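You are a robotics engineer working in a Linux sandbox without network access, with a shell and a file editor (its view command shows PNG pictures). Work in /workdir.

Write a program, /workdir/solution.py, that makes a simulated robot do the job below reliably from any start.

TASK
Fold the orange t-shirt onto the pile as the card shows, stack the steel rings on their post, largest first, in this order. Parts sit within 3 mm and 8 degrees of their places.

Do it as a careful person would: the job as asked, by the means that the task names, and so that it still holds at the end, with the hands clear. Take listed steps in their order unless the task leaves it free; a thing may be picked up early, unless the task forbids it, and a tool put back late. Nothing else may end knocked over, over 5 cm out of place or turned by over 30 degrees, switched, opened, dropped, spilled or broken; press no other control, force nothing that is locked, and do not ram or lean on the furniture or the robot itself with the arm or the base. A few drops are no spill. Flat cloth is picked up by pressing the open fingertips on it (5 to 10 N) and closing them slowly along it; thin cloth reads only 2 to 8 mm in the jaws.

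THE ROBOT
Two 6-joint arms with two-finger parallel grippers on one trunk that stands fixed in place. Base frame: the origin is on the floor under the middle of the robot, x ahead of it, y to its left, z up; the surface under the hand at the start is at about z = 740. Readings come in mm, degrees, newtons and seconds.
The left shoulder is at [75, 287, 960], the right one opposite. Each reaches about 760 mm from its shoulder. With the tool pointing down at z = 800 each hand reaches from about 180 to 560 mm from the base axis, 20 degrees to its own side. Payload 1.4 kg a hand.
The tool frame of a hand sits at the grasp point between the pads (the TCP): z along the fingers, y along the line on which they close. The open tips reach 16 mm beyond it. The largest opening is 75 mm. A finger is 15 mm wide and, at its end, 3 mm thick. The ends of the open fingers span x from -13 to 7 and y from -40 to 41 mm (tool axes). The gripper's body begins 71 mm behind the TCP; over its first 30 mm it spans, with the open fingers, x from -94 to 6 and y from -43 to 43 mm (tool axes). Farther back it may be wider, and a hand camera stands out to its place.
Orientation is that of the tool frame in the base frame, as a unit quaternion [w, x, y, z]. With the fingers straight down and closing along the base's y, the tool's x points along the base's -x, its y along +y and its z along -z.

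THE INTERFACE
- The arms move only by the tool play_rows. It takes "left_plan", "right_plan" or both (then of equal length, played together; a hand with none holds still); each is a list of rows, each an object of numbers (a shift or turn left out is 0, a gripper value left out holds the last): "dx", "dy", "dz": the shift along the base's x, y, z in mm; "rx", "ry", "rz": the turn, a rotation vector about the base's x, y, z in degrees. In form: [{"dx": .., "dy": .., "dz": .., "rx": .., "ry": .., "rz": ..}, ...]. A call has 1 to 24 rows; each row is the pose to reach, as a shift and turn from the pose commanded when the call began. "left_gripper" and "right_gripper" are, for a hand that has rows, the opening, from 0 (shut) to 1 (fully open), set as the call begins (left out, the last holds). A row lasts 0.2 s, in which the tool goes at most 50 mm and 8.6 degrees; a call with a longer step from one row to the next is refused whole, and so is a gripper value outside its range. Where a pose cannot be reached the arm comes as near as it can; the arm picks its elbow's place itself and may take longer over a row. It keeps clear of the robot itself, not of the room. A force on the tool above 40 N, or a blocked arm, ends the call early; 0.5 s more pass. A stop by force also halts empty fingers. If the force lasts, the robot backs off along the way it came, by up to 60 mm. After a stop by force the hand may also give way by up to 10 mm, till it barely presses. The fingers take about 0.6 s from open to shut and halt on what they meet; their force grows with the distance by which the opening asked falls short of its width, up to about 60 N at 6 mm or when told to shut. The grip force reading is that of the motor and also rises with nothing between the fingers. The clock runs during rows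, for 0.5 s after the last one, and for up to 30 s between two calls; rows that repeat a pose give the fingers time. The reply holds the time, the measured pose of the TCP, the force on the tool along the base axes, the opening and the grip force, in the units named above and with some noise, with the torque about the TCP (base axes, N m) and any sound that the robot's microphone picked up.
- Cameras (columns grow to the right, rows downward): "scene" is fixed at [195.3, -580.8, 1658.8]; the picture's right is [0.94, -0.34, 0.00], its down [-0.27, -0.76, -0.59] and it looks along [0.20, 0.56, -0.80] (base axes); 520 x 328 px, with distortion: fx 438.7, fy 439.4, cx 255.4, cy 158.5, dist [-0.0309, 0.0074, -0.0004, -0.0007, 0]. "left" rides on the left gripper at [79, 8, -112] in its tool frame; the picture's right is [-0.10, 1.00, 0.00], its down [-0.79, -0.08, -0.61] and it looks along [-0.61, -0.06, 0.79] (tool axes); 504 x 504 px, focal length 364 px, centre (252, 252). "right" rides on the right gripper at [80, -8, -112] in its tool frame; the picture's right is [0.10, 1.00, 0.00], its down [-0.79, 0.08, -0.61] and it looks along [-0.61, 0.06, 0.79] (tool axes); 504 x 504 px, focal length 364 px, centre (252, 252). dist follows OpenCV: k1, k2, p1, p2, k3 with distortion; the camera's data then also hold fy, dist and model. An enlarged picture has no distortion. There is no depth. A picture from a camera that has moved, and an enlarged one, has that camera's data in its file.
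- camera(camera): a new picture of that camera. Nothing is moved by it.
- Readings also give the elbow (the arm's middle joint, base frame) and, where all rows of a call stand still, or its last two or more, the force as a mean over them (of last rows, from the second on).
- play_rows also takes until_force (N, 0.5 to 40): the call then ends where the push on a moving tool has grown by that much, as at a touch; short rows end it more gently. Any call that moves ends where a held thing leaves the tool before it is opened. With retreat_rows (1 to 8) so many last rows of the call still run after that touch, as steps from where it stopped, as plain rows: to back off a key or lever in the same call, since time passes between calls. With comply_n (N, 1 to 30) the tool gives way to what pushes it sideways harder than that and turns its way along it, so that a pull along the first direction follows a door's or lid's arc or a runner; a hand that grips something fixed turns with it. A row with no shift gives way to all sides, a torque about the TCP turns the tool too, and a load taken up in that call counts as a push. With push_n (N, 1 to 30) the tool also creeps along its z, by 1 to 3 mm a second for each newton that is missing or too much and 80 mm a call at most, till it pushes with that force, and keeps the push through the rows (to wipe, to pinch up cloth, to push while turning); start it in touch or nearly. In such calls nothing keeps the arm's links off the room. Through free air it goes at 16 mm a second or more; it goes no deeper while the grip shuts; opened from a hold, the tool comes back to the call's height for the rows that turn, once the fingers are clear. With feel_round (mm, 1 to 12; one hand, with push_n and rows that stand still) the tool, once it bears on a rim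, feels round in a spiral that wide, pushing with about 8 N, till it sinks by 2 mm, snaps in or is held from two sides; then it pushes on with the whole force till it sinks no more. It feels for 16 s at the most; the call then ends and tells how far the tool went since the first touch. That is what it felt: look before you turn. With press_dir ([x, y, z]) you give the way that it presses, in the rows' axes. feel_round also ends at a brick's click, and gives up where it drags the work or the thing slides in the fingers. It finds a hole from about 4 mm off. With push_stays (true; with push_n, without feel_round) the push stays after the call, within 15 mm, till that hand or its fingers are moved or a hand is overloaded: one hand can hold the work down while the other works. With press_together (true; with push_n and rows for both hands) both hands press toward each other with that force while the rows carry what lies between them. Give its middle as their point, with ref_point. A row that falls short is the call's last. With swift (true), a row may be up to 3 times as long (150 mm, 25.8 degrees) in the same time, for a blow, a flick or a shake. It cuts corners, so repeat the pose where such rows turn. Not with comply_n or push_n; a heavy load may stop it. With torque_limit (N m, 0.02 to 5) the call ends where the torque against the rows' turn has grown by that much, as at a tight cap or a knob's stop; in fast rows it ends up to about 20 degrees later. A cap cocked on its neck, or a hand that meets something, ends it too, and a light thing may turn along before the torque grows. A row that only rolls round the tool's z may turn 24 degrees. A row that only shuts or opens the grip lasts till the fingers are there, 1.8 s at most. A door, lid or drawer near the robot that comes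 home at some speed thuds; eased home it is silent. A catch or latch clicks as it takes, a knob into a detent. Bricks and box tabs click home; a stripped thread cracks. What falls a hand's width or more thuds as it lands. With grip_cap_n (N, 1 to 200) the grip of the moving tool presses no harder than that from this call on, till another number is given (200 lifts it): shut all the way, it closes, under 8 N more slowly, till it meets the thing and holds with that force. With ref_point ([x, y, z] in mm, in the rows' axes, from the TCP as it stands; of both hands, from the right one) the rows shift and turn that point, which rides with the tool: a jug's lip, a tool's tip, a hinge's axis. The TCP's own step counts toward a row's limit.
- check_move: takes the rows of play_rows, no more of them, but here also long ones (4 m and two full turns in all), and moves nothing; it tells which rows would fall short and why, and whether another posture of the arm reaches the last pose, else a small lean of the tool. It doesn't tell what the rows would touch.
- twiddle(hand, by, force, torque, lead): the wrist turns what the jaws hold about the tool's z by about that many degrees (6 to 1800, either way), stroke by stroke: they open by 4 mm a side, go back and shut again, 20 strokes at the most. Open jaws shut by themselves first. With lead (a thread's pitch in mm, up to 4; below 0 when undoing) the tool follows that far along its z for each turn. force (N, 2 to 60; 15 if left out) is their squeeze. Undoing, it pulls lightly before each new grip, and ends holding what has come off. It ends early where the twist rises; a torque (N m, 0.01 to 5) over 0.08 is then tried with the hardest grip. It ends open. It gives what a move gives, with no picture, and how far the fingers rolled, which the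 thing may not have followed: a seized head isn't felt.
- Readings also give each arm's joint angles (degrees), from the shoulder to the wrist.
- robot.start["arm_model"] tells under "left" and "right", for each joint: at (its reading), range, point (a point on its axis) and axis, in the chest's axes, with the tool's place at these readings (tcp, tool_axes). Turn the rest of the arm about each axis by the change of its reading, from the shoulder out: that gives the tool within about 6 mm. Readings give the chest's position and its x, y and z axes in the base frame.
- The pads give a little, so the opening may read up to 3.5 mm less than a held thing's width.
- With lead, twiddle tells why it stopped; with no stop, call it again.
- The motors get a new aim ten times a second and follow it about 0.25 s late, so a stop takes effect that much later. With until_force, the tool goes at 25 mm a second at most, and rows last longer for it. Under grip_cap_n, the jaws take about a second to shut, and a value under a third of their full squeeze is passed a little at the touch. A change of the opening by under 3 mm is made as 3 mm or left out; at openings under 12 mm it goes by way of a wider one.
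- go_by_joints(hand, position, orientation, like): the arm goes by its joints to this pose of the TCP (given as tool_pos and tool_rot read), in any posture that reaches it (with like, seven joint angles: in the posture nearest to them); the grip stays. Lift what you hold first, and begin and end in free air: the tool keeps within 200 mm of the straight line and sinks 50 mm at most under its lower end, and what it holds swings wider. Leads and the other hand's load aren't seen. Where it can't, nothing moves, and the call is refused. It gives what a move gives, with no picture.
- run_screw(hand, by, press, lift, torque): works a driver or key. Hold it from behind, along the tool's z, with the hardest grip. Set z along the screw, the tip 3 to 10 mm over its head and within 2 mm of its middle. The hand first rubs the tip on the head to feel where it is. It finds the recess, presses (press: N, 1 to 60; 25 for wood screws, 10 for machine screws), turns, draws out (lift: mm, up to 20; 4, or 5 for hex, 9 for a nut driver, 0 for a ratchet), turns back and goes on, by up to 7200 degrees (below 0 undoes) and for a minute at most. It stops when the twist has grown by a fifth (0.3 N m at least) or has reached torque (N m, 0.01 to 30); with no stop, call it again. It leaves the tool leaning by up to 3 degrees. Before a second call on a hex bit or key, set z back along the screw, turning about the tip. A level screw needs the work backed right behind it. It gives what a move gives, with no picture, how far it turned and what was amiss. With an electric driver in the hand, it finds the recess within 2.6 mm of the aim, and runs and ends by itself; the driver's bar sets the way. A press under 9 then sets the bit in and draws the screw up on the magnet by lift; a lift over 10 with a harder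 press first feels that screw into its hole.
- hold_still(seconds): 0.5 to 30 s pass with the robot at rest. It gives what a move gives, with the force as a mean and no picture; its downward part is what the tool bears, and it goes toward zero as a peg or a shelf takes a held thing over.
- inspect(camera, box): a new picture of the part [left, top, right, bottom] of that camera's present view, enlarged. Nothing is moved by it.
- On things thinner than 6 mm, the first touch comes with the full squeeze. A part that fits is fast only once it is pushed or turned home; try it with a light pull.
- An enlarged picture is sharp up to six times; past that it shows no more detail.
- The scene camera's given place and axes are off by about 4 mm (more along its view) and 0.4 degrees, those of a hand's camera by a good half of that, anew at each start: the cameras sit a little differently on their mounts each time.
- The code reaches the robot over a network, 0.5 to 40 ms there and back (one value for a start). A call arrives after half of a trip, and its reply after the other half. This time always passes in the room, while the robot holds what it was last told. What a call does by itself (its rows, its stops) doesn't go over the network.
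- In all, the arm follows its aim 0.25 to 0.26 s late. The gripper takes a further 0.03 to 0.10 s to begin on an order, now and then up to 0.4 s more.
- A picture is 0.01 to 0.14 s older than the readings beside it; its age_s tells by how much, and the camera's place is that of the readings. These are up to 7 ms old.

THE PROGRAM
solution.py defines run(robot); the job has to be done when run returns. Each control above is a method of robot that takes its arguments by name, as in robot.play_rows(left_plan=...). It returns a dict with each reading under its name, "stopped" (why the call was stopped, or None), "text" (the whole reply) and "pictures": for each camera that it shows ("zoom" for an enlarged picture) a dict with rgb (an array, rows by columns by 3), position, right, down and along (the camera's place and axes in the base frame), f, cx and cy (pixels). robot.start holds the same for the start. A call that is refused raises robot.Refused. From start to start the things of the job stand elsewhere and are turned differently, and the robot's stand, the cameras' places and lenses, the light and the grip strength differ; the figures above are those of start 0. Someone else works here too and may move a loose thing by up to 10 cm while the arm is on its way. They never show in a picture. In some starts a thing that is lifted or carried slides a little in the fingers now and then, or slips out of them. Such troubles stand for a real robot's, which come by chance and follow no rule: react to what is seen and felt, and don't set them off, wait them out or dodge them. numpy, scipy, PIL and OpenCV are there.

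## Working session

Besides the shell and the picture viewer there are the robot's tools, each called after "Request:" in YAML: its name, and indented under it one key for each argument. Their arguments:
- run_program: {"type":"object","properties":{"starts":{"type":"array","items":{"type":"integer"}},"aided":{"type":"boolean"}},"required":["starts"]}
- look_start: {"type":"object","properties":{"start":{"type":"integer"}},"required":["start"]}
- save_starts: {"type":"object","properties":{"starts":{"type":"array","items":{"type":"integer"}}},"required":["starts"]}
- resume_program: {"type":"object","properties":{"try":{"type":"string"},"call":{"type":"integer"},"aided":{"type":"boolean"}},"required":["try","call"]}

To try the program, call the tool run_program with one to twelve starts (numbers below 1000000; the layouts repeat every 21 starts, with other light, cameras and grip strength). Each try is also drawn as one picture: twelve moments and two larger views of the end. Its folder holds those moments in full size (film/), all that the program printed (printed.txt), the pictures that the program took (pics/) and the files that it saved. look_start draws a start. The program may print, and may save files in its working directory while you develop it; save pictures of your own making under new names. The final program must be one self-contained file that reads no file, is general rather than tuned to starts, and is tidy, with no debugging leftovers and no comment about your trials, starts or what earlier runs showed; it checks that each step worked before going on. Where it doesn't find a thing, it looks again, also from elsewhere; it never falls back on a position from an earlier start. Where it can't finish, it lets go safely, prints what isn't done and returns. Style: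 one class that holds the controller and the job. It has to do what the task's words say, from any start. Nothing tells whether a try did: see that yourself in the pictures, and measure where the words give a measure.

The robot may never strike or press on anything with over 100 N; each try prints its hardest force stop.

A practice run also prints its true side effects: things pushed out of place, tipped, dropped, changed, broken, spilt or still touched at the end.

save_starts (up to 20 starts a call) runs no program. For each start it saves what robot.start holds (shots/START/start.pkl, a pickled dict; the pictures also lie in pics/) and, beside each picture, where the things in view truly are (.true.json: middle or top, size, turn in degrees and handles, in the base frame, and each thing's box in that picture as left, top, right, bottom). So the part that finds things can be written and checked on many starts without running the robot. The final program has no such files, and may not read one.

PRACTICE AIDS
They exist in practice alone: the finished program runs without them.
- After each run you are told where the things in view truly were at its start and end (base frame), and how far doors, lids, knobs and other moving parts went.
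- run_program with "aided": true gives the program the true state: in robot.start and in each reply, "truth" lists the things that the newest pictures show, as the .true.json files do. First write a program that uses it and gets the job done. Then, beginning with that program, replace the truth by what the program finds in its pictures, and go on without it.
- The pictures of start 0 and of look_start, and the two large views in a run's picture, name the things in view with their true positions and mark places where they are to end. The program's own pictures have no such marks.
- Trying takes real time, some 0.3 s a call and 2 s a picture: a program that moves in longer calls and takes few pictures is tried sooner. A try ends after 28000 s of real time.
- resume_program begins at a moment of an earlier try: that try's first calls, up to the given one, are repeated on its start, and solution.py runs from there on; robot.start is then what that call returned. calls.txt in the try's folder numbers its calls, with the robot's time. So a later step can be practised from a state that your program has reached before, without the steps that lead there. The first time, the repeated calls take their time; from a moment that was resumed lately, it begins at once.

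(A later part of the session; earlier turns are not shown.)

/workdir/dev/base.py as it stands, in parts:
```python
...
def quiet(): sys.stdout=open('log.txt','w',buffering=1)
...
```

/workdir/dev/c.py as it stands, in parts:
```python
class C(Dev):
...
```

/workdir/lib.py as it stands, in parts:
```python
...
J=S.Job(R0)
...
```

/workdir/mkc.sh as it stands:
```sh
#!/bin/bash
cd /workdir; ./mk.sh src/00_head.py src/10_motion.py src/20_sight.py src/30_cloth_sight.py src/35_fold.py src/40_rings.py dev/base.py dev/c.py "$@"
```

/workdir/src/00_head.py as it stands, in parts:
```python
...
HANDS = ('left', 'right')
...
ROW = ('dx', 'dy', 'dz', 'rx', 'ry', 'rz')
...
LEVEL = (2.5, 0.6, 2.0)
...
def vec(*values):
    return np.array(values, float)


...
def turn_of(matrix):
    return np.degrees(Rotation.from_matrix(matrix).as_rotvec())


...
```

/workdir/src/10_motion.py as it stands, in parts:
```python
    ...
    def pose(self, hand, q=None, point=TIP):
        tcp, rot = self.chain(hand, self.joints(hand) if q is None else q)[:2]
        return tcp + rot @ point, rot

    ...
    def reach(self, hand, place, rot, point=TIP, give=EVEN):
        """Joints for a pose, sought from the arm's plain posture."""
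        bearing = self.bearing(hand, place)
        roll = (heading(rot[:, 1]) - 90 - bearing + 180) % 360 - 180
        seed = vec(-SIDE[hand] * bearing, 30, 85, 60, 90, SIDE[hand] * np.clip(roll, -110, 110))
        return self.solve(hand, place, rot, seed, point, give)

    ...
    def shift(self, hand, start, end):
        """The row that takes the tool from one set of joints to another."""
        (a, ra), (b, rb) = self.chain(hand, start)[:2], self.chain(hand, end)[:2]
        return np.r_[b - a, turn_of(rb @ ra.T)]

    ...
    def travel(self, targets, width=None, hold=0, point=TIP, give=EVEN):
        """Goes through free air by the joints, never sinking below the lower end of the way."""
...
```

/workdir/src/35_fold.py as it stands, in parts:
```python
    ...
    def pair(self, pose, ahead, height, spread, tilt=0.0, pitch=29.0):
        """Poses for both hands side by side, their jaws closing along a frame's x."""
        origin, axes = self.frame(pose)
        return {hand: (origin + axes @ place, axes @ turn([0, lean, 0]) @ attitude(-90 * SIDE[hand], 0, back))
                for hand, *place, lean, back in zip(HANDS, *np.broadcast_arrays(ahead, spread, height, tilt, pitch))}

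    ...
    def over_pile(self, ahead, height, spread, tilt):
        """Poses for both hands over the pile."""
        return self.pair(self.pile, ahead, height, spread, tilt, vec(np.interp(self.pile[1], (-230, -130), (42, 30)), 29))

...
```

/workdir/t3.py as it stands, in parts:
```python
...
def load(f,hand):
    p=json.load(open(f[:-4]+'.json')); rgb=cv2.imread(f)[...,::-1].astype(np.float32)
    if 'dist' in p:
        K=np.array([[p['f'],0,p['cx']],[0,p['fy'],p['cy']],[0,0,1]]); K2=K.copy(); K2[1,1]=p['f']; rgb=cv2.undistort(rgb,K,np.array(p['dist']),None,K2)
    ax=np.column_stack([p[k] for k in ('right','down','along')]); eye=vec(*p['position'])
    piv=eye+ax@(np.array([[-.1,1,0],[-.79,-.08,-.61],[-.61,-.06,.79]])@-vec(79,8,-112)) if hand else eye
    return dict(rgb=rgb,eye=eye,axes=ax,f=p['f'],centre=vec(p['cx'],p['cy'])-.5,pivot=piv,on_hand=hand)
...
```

```bash
cd /workdir; for d in runs/031_start* runs/030_start*; do echo "== $d"; sed -n '1,/^o2/p' $d/log.txt | grep -E "down|shut|laid|turned" | sed -E 's/t=[0-9.]+ rt=[0-9]+//' | awk '/turned/{print "   ",$0} /laid/{printf "%s", $0} /shut/{printf "%s", $NF}' | cut -c1-220; done
```

```text
== runs/031_start1512
o2.7  [24] laid  | [499.8 306.8 757.4] e[-2.8 -2.5 -0.6] z[-0.   0.4] Fz1.7 o2.7      turned -1 True [[5, -79, 7], [3, 164, 2], [351, 244, 2], [341, 57, 17], [433, -8, 2]] top 24.0
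o2.9  [37] laid  | [499.8 296.  761.9] e[-2.7  3.6 -2.1] z[ 0.  -0.4] Fz0.7 o2.7      turned 1 True [[6, -78, 7], [5, 85, 7], [329, -58, 22], [341, 59, 11], [433, -2, 2]] top 35.0
== runs/031_start1786
o4.5  [23] laid  | [495.1 313.7 757.5] e[ 0.2 -2.  -0.5] z[-0.   0.4] Fz1.2 o4.2      turned -1 True [[12, -69, 6], [6, 164, 2], [352, 244, 2], [373, 9, 24], [434, -10, 2]] top 31.0
o3.0  [37] laid  | [492.2 299.  763.2] e[-2.3  2.9 -0.8] z[ 0.  -0.4] Fz0.8 o3.0      turned 1 True [[16, -69, 6], [9, 82, 7], [367, -17, 24], [373, 18, 21], [435, 3, 2]] top 38.0
== runs/031_start1808
o3.8  [23] laid  | [500.3 313.5 758.1] e[-0.5 -1.8  0.1] z[-0.1  0.4] Fz0.7 o1.9      turned -1 True [[5, -78, 7], [1, 166, 2], [349, 250, 2], [357, -1, 25], [433, -2, 2]] top 29.0
o2.9  [36] laid  | [500.2 304.2 766.2] e[-1.7  3.7  2.2] z[ 0.  -0.4] Fz1.5 o2.9      turned 1 True [[7, -79, 7], [13, 73, 6], [368, -5, 43], [362, 3, 19], [433, 3, 2]] top 45.0
== runs/031_start1831
o4.3  [24] laid  | [533.4 185.1 762.2] e[ 2.8 -7.   4.2] z[0.2 0.5] Fz1.6 o3.9      turned -1 True [[8, -74, 7], [6, 167, 2], [352, 248, 2], [357, 31, 22], [435, -5, 2]] top 28.0
o2.7  [38] laid  | [527.4 177.7 760.2] e[-6.   4.3 -3.8] z[ 0.  -0.4] Fz0.0 o2.7      turned 1 True [[8, -73, 7], [13, 74, 6], [359, -22, 31], [356, 33, 14], [433, 5, 2]] top 44.0
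== runs/031_start1853
o2.7  [26] laid  | [549.9 320.2 760.5] e[ 4.4 -1.9  2.5] z[0.1 0.5] Fz0.1 o2.7      turned -1 True [[9, -74, 7], [1, 167, 2], [347, 252, 2], [350, 46, 26], [433, 0, 2]] top 32.0
o2.7  [42] laid  | [552.9 305.5 767.1] e[5.1 3.4 3.1] z[ 0.1 -0.5] Fz1.2 o2.7      turned 1 True [[12, -69, 7], [25, 59, 6], [379, -10, 25], [342, 68, 11], [431, 13, 2]] top 30.0
== runs/031_start1876
o2.7  [23] laid  | [503.4 280.8 756.3] e[-2.7 -4.8 -1.7] z[-0.   0.4] Fz0.2 o2.7      turned -1 True [[9, -75, 7], [5, 165, 2], [351, 245, 2], [366, 4, 28], [434, -8, 2]] top 31.0
o2.9  [36] laid  | [504.3 266.9 764. ] e[-0.5  4.  -0. ] z[ 0.  -0.4] Fz0.5 o2.7      turned 1 True [[14, -71, 7], [9, 83, 7], [364, -6, 38], [371, 14, 19], [435, 9, 2]] top 44.0
== runs/031_start1898
o2.8  [22] laid  | [494.8 312.9 756.3] e[-1.2 -4.1 -1.7] z[-0.   0.4] Fz1.0 o2.8      turned -1 True [[8, -70, 6], [4, 164, 2], [352, 242, 2], [367, 7, 28], [433, -12, 2]] top 34.0
o2.8  [35] laid  | [495.7 301.4 764. ] e[-0.4  4.4 -0. ] z[ 0.  -0.4] Fz1.6 o2.4      turned 1 True [[14, -70, 6], [13, 75, 6], [360, 21, 47], [372, 16, 20], [434, 1, 2]] top 50.0
== runs/031_start1922
o2.5  [23] laid  | [512.3 237.3 760.2] e[ 4.5 -5.8  2.2] z[0.  0.4] Fz0.0 o2.3      turned -1 True [[12, -71, 6], [5, 165, 2], [352, 247, 2], [347, 53, 16], [436, -6, 2]] top 25.0
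o2.7  [36] laid  | [504.9 226.8 762.7] e[-2.5  2.9 -1.3] z[ 0.  -0.4] Fz1.4 o2.7      turned 1 True [[15, -71, 6], [9, 70, 7], [344, -54, 23], [345, 60, 14], [436, 7, 2]] top 25.0
== runs/031_start1944
o2.8  [25] laid  | [510.4 328.4 764. ] e[7.3 4.8 6. ] z[-0.   0.4] Fz0.8 o2.8      turned -1 True [[18, -41, 6], [5, 164, 2], [350, 245, 2], [373, 19, 26], [433, -8, 2]] top 29.0
o4.7  [40] laid  | [505.4 303.3 765.3] e[-0.8  3.5  1.3] z[ 0.  -0.4] Fz0.6 o4.3      turned 1 True [[17, -39, 6], [10, 54, 6], [367, -5, 35], [376, 19, 14], [432, 8, 2]] top 44.0
== runs/031_start1967
o4.4  [23] laid  | [490.4 232.4 757.5] e[-3.1 -4.9 -0.5] z[-0.   0.4] Fz1.4 o2.2      turned -1 True [[7, -90, 7], [2, 161, 2], [348, 249, 2], [356, -21, 18], [435, -3, 2]] top 29.0
o3.7  [36] laid  | [491.7 225.4 763.8] e[-2.6  4.2 -0.2] z[ 0.  -0.4] Fz1.2 o3.7      turned 1 True [[8, -89, 7], [13, 75, 6], [367, 1, 45], [358, -20, 16], [435, 1, 2]] top 46.0
== runs/031_start1992
o3.0  [23] laid  | [516.6 330.  756. ] e[-1.4 -1.5 -2. ] z[-0.   0.4] Fz1.1 o2.6      turned -1 True [[2, -77, 7], [0, 166, 2], [347, 247, 2], [335, 60, 16], [431, -5, 2]] top 24.0
o4.3  [37] laid  | [516.  318.6 762.6] e[-0.4  2.1 -1.4] z[ 0.  -0.4] Fz1.9 o4.3      turned 1 True [[7, -79, 7], [12, 73, 7], [348, -55, 22], [332, 61, 16], [432, 3, 2]] top 26.0
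== runs/031_start2014
o2.5  [24] laid  | [496.3 217.8 757.2] e[-1.7 -3.6 -0.8] z[-0.   0.4] Fz0.5 o2.3      turned -1 True [[9, -77, 7], [6, 165, 2], [353, 247, 2], [347, 55, 14], [436, -6, 2]] top 23.0
o2.7  [37] laid  | [495.1 206.8 765.5] e[-1.   2.3  1.5] z[ 0.  -0.4] Fz0.9 o2.7      turned 1 True [[14, -79, 7], [13, 74, 6], [347, -59, 21], [348, 60, 10], [438, 1, 2]] top 24.0
== runs/030_start1512
o0.0  [28] laid  | [500.1 102.6 742.9] e[0.4 9.8 0. ] z[ 0.1 -0. ] Fz2.8 o0.0      turned -1 False [[1, -168, 2], [1, 164, 2], [349, 247, 2], [346, -248, 1], [434, -3, 2]] top 11.0
o0.0  [38] laid  | [507.9 114.3 743.3] e[-0.2 13.5 -3.8] z[ 0.1 -0. ] Fz1.2 o0.0      turned -1 False [[2, -168, 2], [1, 164, 2], [349, 247, 2], [346, -248, 1], [434, -2, 2]] top 11.0
o0.0  [48] laid  | [509.7 109.7 745. ] e[ 1.6  9.2 -5.9] z[ 0.1 -0. ] Fz0.1 o0.0      turned -1 False [[1, -168, 2], [1, 164, 2], [349, 247, 2], [347, -248, 1], [434, -2, 2]] top 11.0
o2.7  [60] laid  | [506.9 311.6 769.3] e[ 4.4  1.7 11.3] z[0.  0.4] Fz0.9 o2.6      turned -1 True [[17, -66, 6], [2, 161, 2], [349, 247, 2], [370, 20, 23], [434, -4, 2]] top 26.0
o0.0  [74] laid  | [491.8 505.8 751.6] e[ 4.4 -5.9 -0.9] z[0.1 0. ] Fz-0.4 o0.0      turned 1 False [[16, -66, 6], [1, 162, 2], [348, 247, 2], [369, 21, 23], [433, -4, 2]] top 26.0
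o0.0  [84] laid  | [497.4 507.  758.8] e[ 8.5 -6.1  1.1] z[0.1 0. ] Fz-0.9 o0.0      turned 1 False [[16, -66, 6], [1, 162, 2], [348, 247, 2], [369, 21, 23], [433, -4, 2]] top 26.0
o0.0  [94] laid  | [496.5 505.4 755. ] e[ 8.  -6.6  0.9] z[0.1 0. ] Fz-1.2 o0.0      turned 1 False [[16, -66, 6], [1, 162, 2], [348, 247, 2], [369, 21, 23], [433, -4, 2]] top 26.0
== runs/030_start1534
o3.0  [27] laid  | [492.5 307.8 757.9] e[-1.  -4.  -0.1] z[-0.   0.4] Fz1.3 o3.0      turned -1 True [[10, -77, 7], [5, 166, 2], [352, 249, 2], [341, 59, 16], [436, -4, 2]] top 24.0
o4.4  [40] laid  | [492.6 295.7 762.9] e[-0.9  3.  -1.1] z[ 0.  -0.4] Fz1.0 o4.1      turned 1 True [[13, -74, 7], [18, 73, 7], [368, 1, 35], [341, 66, 13], [437, 10, 2]] top 39.0
== runs/030_start1556
o4.8  [29] laid  | [494.9 315.1 745.9] e[ -5.7   2.7 -12.1] z[-0.1  0.4] Fz1.8 o2.7      turned -1 True [[13, -72, 7], [14, 164, 2], [357, 245, 2], [368, 20, 25], [443, -7, 2]] top 35.0
o4.6  [44] laid  | [512.  292.1 766.3] e[0.1 4.3 2.3] z[ 0.  -0.4] Fz1.6 o4.4      turned 1 True [[7, -69, 7], [10, 79, 6], [367, -15, 27], [363, 27, 18], [434, 7, 2]] top 44.0
== runs/030_start1579
o4.2  [29] laid  | [529.9 185.7 760.1] e[ 1.3 -5.5  2.1] z[0.2 0.5] Fz0.7 o3.8      turned -1 True [[9, -81, 7], [5, 169, 2], [352, 254, 2], [339, 58, 16], [437, 0, 2]] top 26.0
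o4.5  [43] laid  | [528.5 179.  765.4] e[-0.6  4.1  1.4] z[ 0.  -0.4] Fz0.8 o2.6      turned 1 True [[11, -80, 7], [16, 72, 6], [361, -27, 33], [338, 55, 16], [436, 9, 2]] top 37.0
== runs/030_start1601
o3.9  [26] laid  | [538.3 320.6 756.2] e[-2.1 -3.2 -1.8] z[0.1 0.4] Fz1.0 o3.6      turned -1 True [[10, -79, 7], [7, 168, 2], [354, 250, 2], [363, -1, 21], [437, -3, 2]] top 31.0
o2.4  [39] laid  | [545.9 309.9 768.4] e[5.4 5.4 4.4] z[ 0.1 -0.4] Fz0.8 o2.4      turned 1 True [[11, -77, 7], [20, 62, 6], [373, -7, 37], [364, 2, 16], [436, 8, 2]] top 45.0
== runs/030_start1624
o2.7  [28] laid  | [503.1 282.  757.1] e[-1.4 -3.3 -0.9] z[-0.   0.4] Fz1.3 o2.7      turned -1 True [[5, -69, 7], [4, 166, 2], [353, 247, 2], [365, 3, 15], [435, -7, 2]] top 28.0
o3.1  [42] laid  | [501.4 267.2 764.5] e[-1.4  3.1  0.5] z[ 0.  -0.4] Fz1.1 o2.7      turned 1 True [[9, -68, 7], [10, 83, 6], [366, -11, 40], [367, 10, 11], [436, 6, 2]] top 42.0
== runs/030_start1646
o2.7  [26] laid  | [491.7 311.7 756.8] e[-1.6 -4.4 -1.2] z[-0.   0.4] Fz1.0 o2.7      turned -1 True [[5, -78, 7], [5, 165, 2], [353, 244, 2], [339, 51, 22], [435, -8, 2]] top 25.0
o2.7  [39] laid  | [490.6 301.4 763.4] e[-1.5  3.5 -0.6] z[ 0.  -0.4] Fz1.7 o2.7      turned 1 True [[10, -79, 7], [14, 75, 6], [350, -59, 21], [336, 58, 16], [437, 2, 2]] top 26.0
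== runs/030_start1670
o4.2  [26] laid  | [519.4 235.  763. ] e[ 6.6 -6.1  5. ] z[0.  0.4] Fz1.4 o4.1      turned -1 True [[8, -71, 6], [0, 165, 2], [346, 250, 2], [343, 54, 15], [431, -2, 2]] top 25.0
o2.8  [39] laid  | [514.  227.1 765.3] e[0.9 2.7 1.3] z[ 0.  -0.4] Fz0.1 o2.8      turned 1 True [[10, -70, 6], [2, 42, 8], [346, -54, 21], [340, 54, 13], [430, 5, 2]] top 25.0
== runs/030_start1692
o4.0  [27] laid  | [496.7 319.5 759. ] e[-1.7 -4.2  1. ] z[-0.   0.4] Fz2.6 o3.8      turned -1 True [[12, -76, 7], [8, 165, 2], [354, 248, 2], [358, 25, 31], [438, -4, 2]] top 33.0
o2.9  [41] laid  | [494.2 308.1 764. ] e[-3.5  2.9 -0. ] z[ 0.  -0.4] Fz1.2 o2.7      turned 1 True [[15, -77, 7], [12, 78, 7], [345, -37, 39], [348, 65, 11], [438, 6, 2]] top 42.0
== runs/030_start1715
o1.4  [26] laid  | [502.6  37.1 739.7] e[4.6 2.6 1. ] z[ 0.2 -0.1] Fz3.5 o1.4      turned -1 False [[6, -172, 2], [0, 159, 2], [345, 250, 2], [343, -245, 16], [435, -1, 2]] top 18.0
o2.9  [37] laid  | [491.5 234.  757.2] e[-3.  -3.4 -0.8] z[-0.   0.4] Fz0.7 o2.8      turned -1 True [[7, -87, 7], [0, 159, 2], [346, 249, 2], [356, 3, 40], [435, -2, 2]] top 40.0
o4.6  [50] laid  | [495.  224.7 764.2] e[-0.9  2.5  0.2] z[ 0.  -0.4] Fz2.0 o4.3      turned 1 True [[8, -84, 7], [17, 64, 6], [374, -1, 42], [365, 12, 20], [434, 5, 2]] top 46.0
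== runs/030_start1740
o2.7  [27] laid  | [513.4 324.7 758.9] e[-0.9 -4.1  0.9] z[-0.   0.4] Fz1.4 o2.7      turned -1 True [[6, -76, 7], [3, 167, 2], [351, 249, 2], [345, 50, 14], [433, -4, 2]] top 26.0
o2.7  [41] laid  | [514.2 311.4 763.5] e[-1.7  2.5 -0.5] z[ 0.  -0.4] Fz0.1 o2.7      turned 1 True [[8, -75, 7], [13, 65, 6], [374, 5, 34], [349, 61, 5], [434, 13, 2]] top 42.0
== runs/030_start1762
o2.7  [26] laid  | [504.  211.9 760.3] e[ 4.  -7.1  2.3] z[0.  0.4] Fz0.4 o2.7      turned -1 True [[11, -74, 7], [2, 165, 2], [348, 252, 2], [368, -13, 21], [435, 0, 2]] top 32.0
o4.7  [39] laid  | [501.6 208.1 764.8] e[-0.1  4.8  0.8] z[ 0.  -0.4] Fz1.1 o2.7      turned 1 True [[11, -74, 7], [13, 72, 8], [370, 0, 38], [371, -8, 14], [433, 8, 2]] top 44.0
```

```bash
cd /workdir; cat > an10.py <<'E'
import pickle,glob,sys,numpy as np
np.set_printoptions(precision=1,suppress=True,linewidth=200,sign=' ')
for s in sys.argv[1:]:
    R=pickle.load(open(f'runs/031_start{s}/rec.pkl','rb')); print('==',s)
    for h in ('left','right'):
        print(h)
        for r in R:
            if r['h']!=h or r['n']<90 or r['n']>135: continue
            way=np.vstack([r['q0'],r['way']]); d=way[-1]-way[max(-4,-len(way))]
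            print(r['n'],'ok' if r['ok'] else 'STOP','F' if r['force'][2] else ' ','move',d,'err',r['q']-way[-1],'sent-q',r['sent']-r['q'])
E
python3 an10.py 2014 | cut -c1-190; grep -n -E "^ *(109|110|111)\b" runs/031_start2014/calls.txt | cut -c1-400
```

```text
== 2014
left
90 ok F move [ -0.5  -2.9   5.4  -2.5   0.  -24.1] err [-0.7  0.2  0.2  0.6  1.2  1.1] sent-q [ 0.   0.8  2.  -0.8 -3.  -1.8]
91 ok   move [ -0.6 -11.9  -4.5  15.4  -1.2  -2.5] err [-0.  -0.2 -0.7 -0.6 -0.4 -0.4] sent-q [-0.3 -1.  -0.3  1.6 -0.5 -0.5]
93 ok   move [-3.6 -2.2 -0.6  2.2 -3.3 20.3] err [-0.2  0.4  0.3 -0.   0.2 -0.5] sent-q [-0.2 -1.2 -1.3  1.1 -1.   1.4]
97 ok   move [ -0.5   0.3   5.8  -5.9  -0.5 -20.8] err [ 0.3  0.1 -0.   0.4  0.3  1.4] sent-q [-0.6  0.8  0.8 -1.4 -1.1 -2.3]
99 ok   move [ -0.1  10.    6.1 -16.   -0.3   0.2] err [-0.2  0.1 -0.   0.8  0.1 -0.2] sent-q [-0.1  0.8  0.8 -1.9 -0.9  1.1]
102 ok   move [ 0.2  5.6  2.9 -9.4 -0.2  0.2] err [ 0.   0.2  0.1  0.6 -0.   0.1] sent-q [ 0.3  0.8  0.6 -1.6 -0.8  0.8]
103 ok F move [-0.   0.9  0.1 -1.9  0.  -0.1] err [ 0.1  0.1  0.1  1.2  0.1  0.2] sent-q [ 0.1  1.6  1.1 -1.5  0.9  0.1]
104 ok F move [-0.1  1.   0.1 -2.5 -0.1 -0.2] err [-0.3 -1.  -0.1  2.4  0.   0.1] sent-q [-0.1  2.7  1.3 -2.7  0.7 -0.7]
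109 ok F move [ 1.   2.  -1.7 -2.1  0.   0.8] err [-0.8 -0.8  0.3  4.6  0.5  0.7] sent-q [ 1.2  2.3 -1.3 -7.1 -0.3  0.1]
110 STOP   move [ 1.5  2.5 -2.  -5.2 -0.5  0.2] err [-0.7 -1.3  0.6  1.5  0.2  0.4] sent-q [ 0.  0.  0.  0.  0.  0.]
111 ok F move [ 1.4  2.3 -2.4 -1.1 -0.1  0.4] err [-0.4 -1.   0.7  1.  -0.1 -0. ] sent-q [ 0.8  2.6 -1.7 -3.4  0.3  0.8]
114 ok   move [  0.2 -11.8  -6.3  17.7  -0.   -0.2] err [-0.2 -0.8  1.   2.1 -0.1 -0.1] sent-q [ 0.6 -0.  -2.  -1.1 -0.5  1. ]
117 ok   move [  0.4  -1.3 -10.2   8.2  -0.9   0.7] err [-0.4 -0.9  0.9  3.   0.8  0.2] sent-q [ 0.8  0.3 -1.9 -1.9 -1.6  0.7]
120 ok   move [ 2.6  7.  -9.6  2.6  2.3  2.5] err [ 1.  -0.5  0.6  0.8 -1.8  2.4] sent-q [-0.6  1.6 -1.6  0.2  2.6 -1.5]
123 ok   move [-1.6  2.4 -0.8 -1.1 -2.2 -0. ] err [ 1.  -1.2  2.  -0.1 -1.4  1.2] sent-q [-1.4  2.4 -3.  -0.9  0.6 -1.2]
127 ok   move [-0.  -5.4 -7.4 12.8 -0.  -0. ] err [ 0.6 -1.7  1.9 -1.9 -1.7  1.7] sent-q [-1.   0.2 -2.9  3.   0.9 -2.6]
130 ok   move [-14.9  -9.5   7.2  12.4   1.    4.5] err [-2.1 -3.3  2.8 -0.2 -1.9 -0.7] sent-q [ 1.8  2.7 -2.1  1.2  2.7  1.6]
131 ok   move [ 2.1  3.3 -2.8  0.2  1.9  0.7] err [-0.1  0.4  0.2  1.  -0.3  0.3] sent-q [ 0.4  0.4 -1.2  0.   1.2  0.6]
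right
98 ok   move [ 16.7   9.7  -6.2 -11.    1.2  -3.6] err [ 0.2 -0.5  0.7  0.2 -0.1  0.2] sent-q [ 0.1  1.7 -1.7 -1.3  0.9 -1.1]
99 ok   move [ -0.2   6.    3.8 -10.3   0.1  -0.2] err [-0.   0.1  0.2  0.1  0.1 -0.3] sent-q [-0.3  1.2  0.6 -1.2  0.8 -0.6]
102 ok   move [ 1.3  5.3 -2.9 -2.6  0.6  1.4] err [ 0.1 -0.8  0.8  1.1  0.  -0.1] sent-q [ 0.3  2.1 -0.  -2.1  0.8  1. ]
103 ok F move [-0.1  1.  -0.7 -1.4 -0.   0.1] err [-0.1 -0.7  0.2  2.1  0.  -0.1] sent-q [-0.2  3.5  0.2 -0.7 -0.1  1.3]
109 ok F move [-0.9  1.2 -1.  -1.8 -0.6 -0.9] err [ 0.4 -0.5 -0.2  3.2 -1.4  0.8] sent-q [-1.3  3.2  0.  -2.4  1.5 -1.8]
110 STOP   move [-1.4  1.3 -0.6 -3.3  0.9 -1.6] err [ 1.  -1.   0.2  1.6 -0.3  0.9] sent-q [ 0.  0.  0.  0.  0.  0.]
111 ok F move [-1.9  1.2 -1.2 -0.8 -0.2 -1.7] err [ 0.1 -0.3  0.1  0.4 -0.1  0.1] sent-q [-1.   3.  -0.3  0.4  0.2 -1.1]
114 ok   move [-1.  -6.5 -3.9 10.3 -0.4 -0.9] err [ 0.3  0.2 -0.6  1.8 -0.7  0.1] sent-q [-0.6 -1.9 -0.4 -0.8 -0.2 -1. ]
117 ok   move [ -0.6   1.1 -13.   10.6   1.9  -2.1] err [ 0.3 -0.2  0.6  0.8 -0.7  0.5] sent-q [-0.6  1.4 -1.6  0.3  1.5 -1.4]
120 ok   move [-1.3 -5.   1.4 -0.7  9.8  0. ] err [-1.3 -1.   0.5  1.4  1.4 -1.6] sent-q [ 0.9  0.5  0.3 -2.4 -0.5  0.7]
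123 ok   move [ 0.4  5.5 -2.4 -1.1 -0.4  0. ] err [-0.4 -0.4  1.1  0.3  1.7 -0.7] sent-q [ 0.7  1.4 -2.1 -1.4 -2.5  1.6]
127 ok   move [ 0.  -6.5 -9.6 16.1  0.   0. ] err [-0.1 -0.4  0.8 -0.7  1.4 -0.7] sent-q [ 0.4 -0.4 -1.8  1.8 -1.8  1.6]
133 ok   move [-4.  -0.6 -0.3  3.4 -0.1 20.2] err [-2.5  0.3  1.3  0.4 -0.6 -3.8] sent-q [ 2.2 -1.  -2.3  0.7 -0.2  4.7]
135 ok   move [ 16.    5.7   7.  -10.8  12.6 -18.7] err [-1.8  0.8  1.1  0.  -1.1 -1.1] sent-q [ 2.1  0.2 -0.3 -1.1  1.9  0.2]
109:109 165.3 s play_rows
110:110 166.2 s play_rows
111:111 167.1 s play_rows
```

```bash
cd /workdir; cat src/20_sight.py src/30_cloth_sight.py; sed -n '/def left_behind/,/def turn_over/p' src_025/35_fold.py; cat ed.py
```

```text
    # --------------------------------------------------------------- pictures

    def look(self, camera, box=None):
        """A picture with its camera's place; the box, if given, is enlarged."""
        if box is None:
            picture = self.call('camera', camera=camera)['pictures'][camera]
        else:
            box = [int(side) for side in box]
            picture = self.call('inspect', camera=camera, box=box)['pictures']['zoom']
        pivot = self.state.get(camera + '_tool_pos', picture['position'])
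        return dict(rgb=np.asarray(picture['rgb'], np.float32), eye=vec(*picture['position']),
                    axes=np.column_stack([picture[k] for k in ('right', 'down', 'along')]),
                    f=picture['f'], centre=vec(picture['cx'], picture['cy']) - 0.5,
                    pivot=vec(*pivot), on_hand=camera in HANDS)

    @staticmethod
    def corrected(view, swing, shift=0):
        """The view of a camera that is truly turned about its pivot, and shifted, by this much."""
        rot = turn(swing)
        return dict(view, axes=rot @ view['axes'],
                    eye=view['pivot'] + shift + rot @ (view['eye'] - view['pivot']))

    @staticmethod
    def project(view, points):
        d = (points - view['eye']) @ view['axes']
        return view['f'] * d[..., :2] / np.maximum(d[..., 2:], 1) + view['centre']

    @staticmethod
    def ground(view, pixels, height):
        """Where the rays through pixels meet a level."""
        flat = (pixels - view['centre']) / view['f']
        rays = np.concatenate([flat, np.ones_like(flat[..., :1])], -1) @ view['axes'].T
        return view['eye'] + rays * (height - view['eye'][2]) / np.minimum(rays[..., 2:], -1e-3)

    @staticmethod
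    def sample(image, pixels):
        grid = pixels.astype(np.float32)
        return cv2.remap(image, grid[..., 0], grid[..., 1], cv2.INTER_LINEAR,
                         borderMode=cv2.BORDER_REPLICATE)

    def traced(self, view, points, tangents):
        """Pixels of an outline, and its normals there."""
        pixels = self.project(view, points)
        along = self.project(view, points + 0.01 * tangents) - pixels
        along /= np.linalg.norm(along, axis=-1, keepdims=True) + 1e-12
        return pixels, along[..., ::-1] * [-1, 1]

    @staticmethod
    def tones(view):
        return np.log(cv2.GaussianBlur(view['rgb'], (0, 0), 0.8) + 25)

    def grain(self, view):
        """The direction of the edge at each pixel, as a doubled angle that fades where there is none."""
        gy, gx = np.gradient(self.tones(view), axis=(0, 1))
        xx, xy, yy = (cv2.GaussianBlur((a * b).sum(2), (0, 0), 0.9)
                      for a, b in ((gx, gx), (gx, gy), (gy, gy)))
        return np.dstack([xx - yy, 2 * xy]) / (xx + yy + 6e-4)[..., None]

    def evidence(self, view, grain, points, tangents):
        """For each of many outlines, how well it lies on edges: from 0 to 1."""
        pixels, normal = self.traced(view, points, tangents)
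        seen = self.sample(grain, pixels)
        fit = seen[..., 0] * (normal[..., 0] ** 2 - normal[..., 1] ** 2)
        fit += seen[..., 1] * 2 * normal[..., 0] * normal[..., 1]
        return (fit * ((pixels >= 0) & (pixels < grain.shape[1::-1])).all(-1)).mean(-1)

    def snap(self, image, outline, start, spread, reaches, least, falling=False):
        """Fits the parameters of an outline to the nearest edges across it.

        Gives them with the share of the outline that ends up on an edge."""
        x = start
        for reach in reaches:
            pixels, normal = outline(x)
            steps = np.arange(-reach - 0.75, reach + 0.8, 0.5)
            cuts = self.sample(image, pixels[:, None] + normal[:, None] * steps[:, None])
            rise = cuts[:, 2:] - cuts[:, :-2]
            power = -rise if falling else np.linalg.norm(rise, axis=-1)
            steps, index = steps[1:-1], np.arange(len(pixels))
            best = np.clip((power / (1 + (steps / reach) ** 2)).argmax(1), 1, len(steps) - 2)
            a, b, c = (power[index, best + k] for k in (-1, 0, 1))
            across = steps[best] + np.clip(0.25 * (a - c) / np.minimum(a - 2 * b + c, -1e-9), -1, 1)
            found = pixels + normal * across[:, None]
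            good = (b > least) & ((found > 2) & (found < vec(*image.shape[1::-1]) - 3)).all(1)

            def misses(x):
                off = ((outline(x)[0] - found) * normal).sum(1)[good] / (0.3 + 0.1 * reach)
                return np.r_[np.sign(off) * np.sqrt(np.log1p(off ** 2)), (x - start) / spread]

            x = least_squares(misses, x, x_scale=spread, max_nfev=15).x
        return x, (np.abs(misses(x)[:-len(x)]) < 1.3).sum() / len(pixels)

    @staticmethod
    def in_sight(view, pixels):
        """Which pixels lie in the picture and clear of the camera's own shut fingers."""
        across, down = np.moveaxis((pixels - view['centre']) / view['f'], -1, 0)
        clear = (np.abs(across) > 0.72 * (down + 0.21)) & (down < 0.38) | (not view['on_hand'])
        return clear & ((pixels >= 2) & (pixels < vec(*view['rgb'].shape[1::-1]) - 3)).all(-1)

    def from_above(self, view, image, height, xs, ys):
        """An image of the view laid on a level, the places of its pixels, and which of them are seen."""
        places = np.dstack(np.meshgrid(np.arange(*xs), np.arange(*ys), [height], indexing='ij'))
        pixels = self.project(view, places)
        return self.sample(image, pixels), places, self.in_sight(view, pixels)

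    # ----------------------------------------------------------- seeing cloth

    @staticmethod
    def cloth(view):
        """1 where the picture shows orange cloth, print and all, else 0."""
        red, green, blue = cv2.split(cv2.GaussianBlur(view['rgb'], (0, 0), 0.8))
        warm = ((red - blue > 0.46 * (red + 10)) & (green > 0.36 * red) & (red > 50)).astype(np.uint8)
        warm = cv2.morphologyEx(warm, cv2.MORPH_OPEN, np.ones((3, 3)))
        outlines = cv2.findContours(warm, cv2.RETR_EXTERNAL, cv2.CHAIN_APPROX_NONE)[0]
        return cv2.drawContours(warm, outlines, -1, 1, cv2.FILLED).astype(np.float32)

    def rim(self, view):
        """The pixels at which the cloth borders on the bare table."""
        cloth = self.cloth(view)
        bare = ((view['rgb'].min(2) > 60) & (cloth == 0)).astype(np.uint8)
        bare = cv2.dilate(cv2.erode(bare, np.ones((3, 3))), np.ones((9, 9)))
        pixels = np.argwhere((cv2.dilate(cloth, np.ones((3, 3))) > cv2.erode(cloth, np.ones((3, 3))))
                             & (bare > 0))[:, ::-1]
        return pixels[self.in_sight(view, pixels)]

    @staticmethod
    def frame(pose):
        """Origin on the table, and axes, of a thing at x, y and yaw."""
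        return vec(pose[0], pose[1], TABLE), turn([0, 0, pose[2]])

    def local(self, pose, points):
        origin, axes = self.frame(pose)
        return ((points - origin) @ axes)[..., :2]

    @staticmethod
    def outside(points, outline):
        """How far points lie outside an outline; below zero within it."""
        sides = np.roll(outline, -1, 0) - outline
        ways = points[:, None] - outline
        ways -= np.clip((ways * sides).sum(-1) / (sides ** 2).sum(-1), 0, 1)[..., None] * sides
        nearest = np.linalg.norm(ways, axis=-1).argmin(1)
        way, side = ways[np.arange(len(points)), nearest], sides[nearest]
        return np.linalg.norm(way, axis=1) * np.sign(side[:, 0] * way[:, 1] - side[:, 1] * way[:, 0])

    def locate(self, view, outline, height):
        """The rough pose at which an outline covers cloth best, and how well it does: up to 1."""
        cloth, places, seen = self.from_above(view, self.cloth(view), height, (0, 900, 4), (-600, 800, 4))
        signs, middle, best = np.float32((2 * cloth - 1) * seen), outline.mean(0), (None, -1)
        for yaw in range(-28, 29, 4):
            rot = turn([0, 0, yaw])[:2, :2]
            corners = np.int32((outline - middle) @ rot.T / 4 + 90.5)[:, ::-1]
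            stamp = cv2.fillPoly(np.zeros((181, 181), np.float32), [corners], 1)
            scores = cv2.filter2D(signs, -1, 2 * stamp - cv2.dilate(stamp, np.ones((15, 15))),
                                  borderType=cv2.BORDER_CONSTANT)
            scores /= cv2.dilate(stamp, np.ones((15, 15))).sum()
            if scores.max() > best[1]:
                place = places.reshape(-1, 3)[scores.argmax(), :2] - rot @ middle
                best = vec(*place, yaw), scores.max()
        return best

    def fit_outline(self, views, outline, height, poses, trust=1.0, known=None):
        """One pose of an outline that suits all views, each of which has shown it at a rough pose.

        Also gives how the first view's camera is truly turned and shifted."""
        rims = []
        for view, pose in zip(views, poses):
            pixels = self.rim(view)
            near = np.abs(self.outside(self.local(pose, self.ground(view, pixels, height)), outline)) < 30
            rims.append(pixels[near][::1 + near.sum() // 200])
        doubts = np.concatenate([np.repeat([3.0 if view['on_hand'] else 0.4, 4.0], 3) for view in views])

        def misses(x, scale):
            off = np.concatenate([
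                self.outside(self.local(x, self.ground(self.corrected(view, *skew), pixels, height)), outline)
                for view, pixels, skew in zip(views, rims, x[3:].reshape(-1, 2, 3))])
            return np.r_[np.sign(off) * np.sqrt(np.log1p((off / scale) ** 2)), trust * x[3:] / doubts,
                         [] if known is None else (x[:3] - known) * (3, 3, 15)]

        x = np.r_[poses[0], 0 * doubts]
        for scale in (15, 5, 2):
            x = least_squares(misses, x, args=[scale], max_nfev=20).x
        return x[:3], x[3:9].reshape(2, 3)

    def fit_box(self, points, yaw, size):
        """Pose and size of the rectangle, about this large and turned by about this yaw, that a rim follows."""
        centre, _, angle = cv2.minAreaRect(np.float32(points[:, :2]))
        pose = vec(*centre, (angle - yaw + 45) % 90 - 45 + yaw)
        x = least_squares(lambda x: np.r_[self.outside(self.local(x, points), BOX * x[3:]), x[3:] - size],
                          np.r_[pose, np.ptp(self.local(pose, points), axis=0)], loss='soft_l1', f_scale=3).x
        return x[:3], x[3:]

    def fit_part(self, view, outline, pose, spot):
        """Where a spot on a flat outline, expected at a pose, lies in a view from close by; or None."""
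        points = self.local(pose, self.ground(view, self.rim(view), TABLE + 3))
        points = points[apart(points, spot) < 110][::4]
        if len(points) < 60:
            return None
        shift = min(np.mgrid[-64:65:8, -64:65:8].reshape(2, -1).T,
                    key=lambda shift: np.abs(self.outside(points[::3] - shift, outline)).clip(0, 10).mean())
        fit = least_squares(
            lambda x: np.r_[self.outside(spot + (points - x[:2] - spot) @ turn([0, 0, x[2]])[:2, :2], outline), x[2]],
            vec(*shift, 0), loss='soft_l1', f_scale=3)
        origin, axes = self.frame(pose)
        return origin + axes[:, :2] @ (spot + fit.x[:2]) if (np.abs(fit.fun) < 7).mean() > 0.7 else None

    def print_in(self, view, height):
        """Pose of the folded shirt whose round print, half of it yellow, is wholly in view; or None."""
        (red, green, blue), cloth = cv2.split(cv2.GaussianBlur(view['rgb'], (0, 0), 0.8)), self.cloth(view) > 0
        if not cloth.any():
            return None
        yellow = (green / (red + 1) > 0.45 + np.median((green / (red + 1))[cloth]) / 2) & (blue < 0.7 * green)
        yellow, places, seen = self.from_above(view, np.float32(yellow & cloth), height, (140, 540), (-480, 100))
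        yellow = cv2.morphologyEx(np.float32(yellow * seen > 0.5), cv2.MORPH_OPEN, np.ones((3, 3)))
        middle = places.reshape(-1, 3)[cv2.blur(yellow, (61, 61)).argmax()]
        points = places[(yellow > 0) & (apart(places, middle) < 60), :2]
        if not 1300 < len(points) < 3600:
            return None
        diagonal = np.linalg.eigh(np.cov(points.T))[1][:, 1]
        return vec(*points.mean(0), (heading(diagonal) + 45) % 180 - 90)
    def left_behind(self, hand, edge, reach):
        """What share of the table under a lifted hand is still covered with cloth."""
        view, (origin, axes) = self.look(hand), self.frame(edge)
        along, across = np.meshgrid(np.arange(4, reach, 2), np.arange(35, 80, 2) * SIDE[hand])
        points = origin + np.dstack([along, across, 5 + 0 * along]) @ axes.T
        return self.sample(self.cloth(view), self.project(view, points)).mean()

    def turn_over(self, collar, length, half):
def sub(path,a,b,n=1):
    s=open(path).read(); assert s.count(a)>=1,(path,a); open(path,'w').write(s.replace(a,b) if n==0 else s.replace(a,b,n))
def cut(path,start,end,new):
    s=open(path).read(); i=s.index(start); j=s.index(end,i) if end else len(s); open(path,'w').write(s[:i]+new+s[j:])
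H,M,V,S,F,R,C='src/00_head.py','src/10_motion.py','src/20_sight.py','src/30_cloth_sight.py','src/35_fold.py','src/40_rings.py','dev/c.py'
```

```bash
cd /workdir; cat dev/k1.py mk.sh; grep -h "down" runs/031_start1512/log.txt | cut -c1-120; cat lib.py; cat > ik5.py <<'E'
from lib import *
J.bend=52
for py in (-92,-175,-255):
  J.pile=vec(288,py,0)
  for tilt in (-25,-10,0,15,30):
    out=[]
    for u,h in ((-125,230),(-120,190),(-80,130),(0,80),(50,66)):
        P=J.over_pile(u,h,vec(52,-52),tilt)
        for hand in HANDS:
            q=J.reach(hand,*P[hand],give=LEVEL); at,R=J.pose(hand,q); out.append(f"{np.linalg.norm(at-P[hand][0]):.0f}/{np.linalg.norm(turn_of(R@P[hand][1].T)):.0f}/{q[2]:.0f}")
        out.append('|')
    print(py,tilt,*out)
print(J.arms['left']['range'])
E
python3 ik5.py
```

```text
import traceback
def run(robot):
    quiet(); b=C(robot); print('wall',time.time()); b.bend=52; D=[]
    def rec(h):
        st=b.state; D.append(dict(h=h,sent=b.sent[h].copy(),q=b.joints(h),F=A(*st[h+'_force']),T=A(*st[h+'_wrist_torque']),chain=b.chain(h,b.joints(h))))
    try:
        b.park('right')
        for h,xy in (('left',(300,280)),('left',(480,250)),('right',(300,150))):
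            if h=='right': b.travel({'left':(vec(200,520,1000),attitude(50))})
            rot=attitude(-90*SIDE[h],0,29); p=A(*xy,743)
            b.travel({h:(p+80*UP,rot)},36,hold=2); rec(h)
            for z in (30,15,8,4,0,-3,-6,-9,-12,-9,-6,-3,0,4,8,15,30):
                if h=='left' and xy[0]<400 and z<-6: continue
                b.move({h:(p+z*UP,rot)},hold=2); rec(h); b.brief(str(z),[h])
            b.move({h:(p+80*UP,rot)})
        pickle.dump(D,open('k.pkl','wb'))
    except Exception: print(traceback.format_exc())
    print('wall',time.time())
#!/bin/bash
cd /workdir; cat "$@" > solution.py; python3 -m py_compile solution.py
  [21] down [0.0, 0.0] t=33.8 rt=72 | [493.4  77.2 742.3] e[ 0.7 -1.5 -2.7] z[ 0.1 -0. ] Fz9.3 o29.9
  [34] down [0.0, 0.0] t=53.8 rt=339 | [483.  521.9 742. ] e[-0.6 -0.4 -4. ] z[0. 0.] Fz5.7 o29.9
  [46] down [0.0, 0.0] t=74.0 rt=491 | [407.2 309.  745.4] e[-0.1 -0.8 -3. ] z[-0. -0.] Fz10.3 o75.0
  corner [ 7.  82.9]  corner [-18.  -78.9]  [60] down [0.0, 0.0] t=102.1 rt=621 | [288.6 329.7 744.6] e[-0.9 -0.8  2.2] 
  corner [ 8.  87.9]  corner [-19.  -90.9]  [66] down [0.0, 0.0] t=107.2 rt=702 | [288.8 334.5 744.4] e[-1.  -0.9  2.6] 
  corner [-19.  -72.9]  [77] down [0.0, 0.0] t=117.1 rt=867 | [255.7 173.9 749.5] e[-1.  -2.5 -0.5] z[0.1 0.5] Fz7.6 o44
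  [103] down [0.0, 0.0] t=151.5 rt=1268 | [406.9 243.  744.2] e[-2.5  1.1 -4.2] z[-0.  0.] Fz10.1 o75.0
  [115] down [0.0, 0.0] t=180.1 rt=1527 | [407.9 198.  747.8] e[-1.8  0.  -1.7] z[-0. -0.] Fz10.4 o74.5
  corner [-7.  59.4]  corner [-27.  -72.4]  [129] down [0.0, 0.0] t=207.4 rt=1676 | [305.2 255.4 747.1] e[ 0.7 -0.5  2.4
import cv2,numpy as np,glob,pickle,importlib.util,re,json,ast
np.set_printoptions(precision=1,suppress=True,linewidth=170)
spec=importlib.util.spec_from_file_location('sol','/workdir/solution.py'); S=importlib.util.module_from_spec(spec); spec.loader.exec_module(S)
globals().update({k:v for k,v in vars(S).items() if not k.startswith('__')})
class R0: start=pickle.load(open('/workdir/shots/0/start.pkl','rb'))
J=S.Job(R0)
def camview(h,q):
    tcp,rot=J.chain(h,q)[:2]; sg=SIDE[h]
    ax=rot@np.array([[-.1*sg,1,0],[-.79,-.08*sg,-.61],[-.61,-.06*sg,.79]]).T
    return dict(eye=tcp+rot@[79,8*sg,-112],axes=ax,f=364,centre=np.array([251.5,251.5]),on_hand=True,rgb=np.zeros((504,504,3)),pivot=tcp)
-92 -25 0/0/116 0/0/139 | 0/0/124 0/0/149 | 0/0/132 0/0/161 | 0/0/131 0/0/161 | 0/0/125 0/0/153 |
-92 -10 0/0/111 0/0/133 | 0/0/119 0/0/143 | 0/0/125 0/0/152 | 0/0/121 0/0/148 | 0/0/114 0/0/139 |
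-92 0 0/0/107 0/0/129 | 0/0/115 0/0/138 | 0/0/121 0/0/146 | 0/0/114 0/0/138 | 0/0/105 0/0/128 |
-92 15 0/0/102 0/0/123 | 0/0/109 0/0/131 | 0/0/112 0/0/135 | 0/0/102 0/0/124 | 0/0/90 0/0/112 |
-92 30 0/0/97 0/0/117 | 0/0/103 0/0/124 | 0/0/103 0/0/125 | 0/0/87 0/0/109 | 0/0/71 0/0/94 |
-175 -25 0/0/105 0/0/140 | 0/0/112 0/0/150 | 0/0/119 0/0/163 | 0/0/117 0/0/164 | 0/0/111 0/0/156 |
-175 -10 0/0/99 0/0/134 | 0/0/107 0/0/143 | 0/0/113 0/0/154 | 0/0/108 0/0/150 | 0/0/101 0/0/140 |
-175 0 0/0/96 0/0/130 | 0/0/103 0/0/139 | 0/0/108 0/0/147 | 0/0/101 0/0/140 | 0/0/92 0/0/130 |
-175 15 0/0/91 5/15/122 | 0/0/98 0/0/133 | 0/0/101 0/0/137 | 0/0/90 0/0/125 | 0/0/77 0/0/113 |
-175 30 0/0/87 11/21/121 | 0/0/93 0/6/126 | 0/0/93 0/0/127 | 0/0/76 0/0/111 | 0/0/57 0/0/96 |
-255 -25 0/0/93 0/17/136 | 0/0/99 0/14/146 | 0/0/105 0/9/159 | 0/0/102 0/0/158 | 0/0/96 0/0/151 |
-255 -10 0/0/87 2/24/132 | 0/0/94 0/8/140 | 0/0/99 0/3/149 | 0/0/94 0/0/144 | 0/0/86 0/0/136 |
-255 0 0/0/84 8/28/130 | 0/0/91 2/10/138 | 0/0/95 0/0/142 | 0/0/88 0/0/135 | 0/0/78 0/0/125 |
-255 15 0/0/80 19/32/128 | 0/0/86 0/18/131 | 0/0/89 0/0/133 | 0/0/77 0/0/121 | 0/0/63 0/0/109 |
-255 30 0/0/76 23/46/127 | 0/0/82 5/27/129 | 0/0/82 0/0/124 | 0/0/64 0/0/107 | 0/3/52 0/0/93 |
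[[-148.  173.]
 [ -88.  118.]
 [   2.  175.]
 [ -88.   88.]
 [   2.  178.]
 [-118.  118.]]
```

```bash
cd /workdir; cat > dev/k2.py <<'E'
import traceback
def run(robot):
    quiet(); b=C(robot); b.bend=52
    try:
        for py in (-92,-175,-255):
            b.pile=vec(288,py,0); pitch=vec(np.interp(py,(-230,-130),(42,30)),np.interp(py,(-230,-130),(19,29)))
            P=lambda u,h,t: b.pair(b.pile,u,h,vec(52,-52),t,pitch)
            for hand in HANDS[::-1]: b.travel({hand:P(-60,250,-15)[hand]},0,give=LEVEL)
            for tilt in (-25,-12,0,10):
              for h in (240,200,170,130):
                plans={hand+'_plan':[dict(zip(ROW,map(float,b.shift(hand,b.sent[hand],b.reach(hand,*P(u,h,tilt)[hand],give=LEVEL))))) for u in (-70,-85,-100,-115,-130,-145)] for hand in HANDS}
                r=robot.check_move(**plans); print(py,tilt,h,r['text'][:420].replace('\n',' '))
    except Exception: print(traceback.format_exc())
E
./mkc.sh dev/k2.py
```

```text
(no output)
```

Request:
run_program:
  starts: [1]
  aided: true

```text
start 1: the program ran to its end; ended at 23 s after 54 calls; force stops 0; side effects: none; picture: runs/032_start1/film.png
truly, at the start (base frame, mm): orange t-shirt middle [411.0, 298.0, 742.0], its own corners (two of the hem, then the upper outer ends) [[196.0, 110.0, 742.0], [165.0, 442.0, 742.0], [502.0, 559.0, 743.0], [549.0, 57.0, 743.0]], the middle of its top edge [613.0, 316.0, 742.0], 100% lying open; large ballast ring middle [480.0, -180.0, 746.0], turned -90.0 degrees; medium ballast ring middle [606.0, -109.0, 746.0], turned -51.0 degrees; small ballast ring middle [597.0, -243.0, 746.0], turned 15.0 degrees; tiny ballast ring middle [479.0, 4.0, 746.0], turned 140.0 degrees; probe box middle [230.0, -360.0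, 755.0], turned -87.0 degrees; brown carton left bottom flap middle [250.0, -560.0, 748.0], turned to 0.0 degrees (shut 90.0, open 0.0); gauge block box middle [320.0, -360.0, 754.0], turned -94.0 degrees; brown carton left wall middle [335.0, -560.0, 748.0], turned to 2.0 degrees (shut 90.0, open 0.0); brown carton front bottom flap middle [246.0, -595.0, 742.0], turned to 0.0 degrees (shut 90.0, open 0.0); load cell box middle [410.0, -360.0, 760.0], turned -85.0 degrees; brown carton middle [335.0, -595.0, 742.0], turned -90.0 degrees; folded orange t-shirt middle [292.0, -92.0, 771.0], turned -91.0 degrees; brown carton left top flap middle [420.0, -560.0, 748.0], turned to 0.0 degrees (shut 90.0, open 0.0); folded orange t-shirt middle [302.0, -90.0, 750.0], turned -94.0 degrees; brown carton front top flap middle [424.0, -595.0, 742.0], turned to 0.0 degrees (shut 90.0, open 0.0)
truly, at the end (base frame, mm): orange t-shirt middle [411.0, 298.0, 742.0], its own corners (two of the hem, then the upper outer ends) [[196.0, 110.0, 742.0], [165.0, 442.0, 742.0], [502.0, 559.0, 743.0], [549.0, 57.0, 743.0]], the middle of its top edge [613.0, 316.0, 742.0], 100% lying open; large ballast ring middle [480.0, -180.0, 746.0], turned -90.0 degrees; medium ballast ring middle [606.0, -109.0, 746.0], turned -51.0 degrees; small ballast ring middle [597.0, -243.0, 746.0], turned 15.0 degrees; tiny ballast ring middle [479.0, 4.0, 746.0], turned 140.0 degrees; probe box middle [230.0, -360.0, 755.0], turned -87.0 degrees; folded orange t-shirt middle [292.0, -92.0, 771.0], turned -91.0 degrees; gauge block box middle [320.0, -360.0, 754.0], turned -94.0 degrees; folded orange t-shirt middle [302.0, -90.0, 750.0], turned -94.0 degrees; load cell box middle [410.0, -360.0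, 760.0], turned -85.0 degrees; brown carton left bottom flap middle [250.0, -560.0, 748.0], turned to 0.0 degrees (shut 90.0, open 0.0); brown carton left wall middle [335.0, -560.0, 748.0], turned to 2.0 degrees (shut 90.0, open 0.0); address label middle [560.0, -380.0, 815.0], turned -90.0 degrees; brown carton left top flap middle [420.0, -560.0, 748.0], turned to 0.0 degrees (shut 90.0, open 0.0); brown carton front top flap middle [424.0, -595.0, 742.0], turned to 0.0 degrees (shut 90.0, open 0.0); label feeder middle [586.0, -380.0, 777.0], turned -90.0 degrees
truly, parts that move: brown carton left bottom flap turns from 90 (shut) to 0 (open) degrees: 0 at the start, 0 to 0 on the way, 0 at the end; brown carton left wall turns from 90 (shut) to 0 (open) degrees: 2 at the start, 2 to 2 on the way, 2 at the end; brown carton front bottom flap turns from 90 (shut) to 0 (open) degrees: 0 at the start, 0 to 0 on the way, 0 at the end; brown carton left top flap turns from 90 (shut) to 0 (open) degrees: 0 at the start, 0 to 0 on the way, 0 at the end; brown carton front top flap turns from 90 (shut) to 0 (open) degrees: 0 at the start, 0 to 0 on the way, 0 at the end
```

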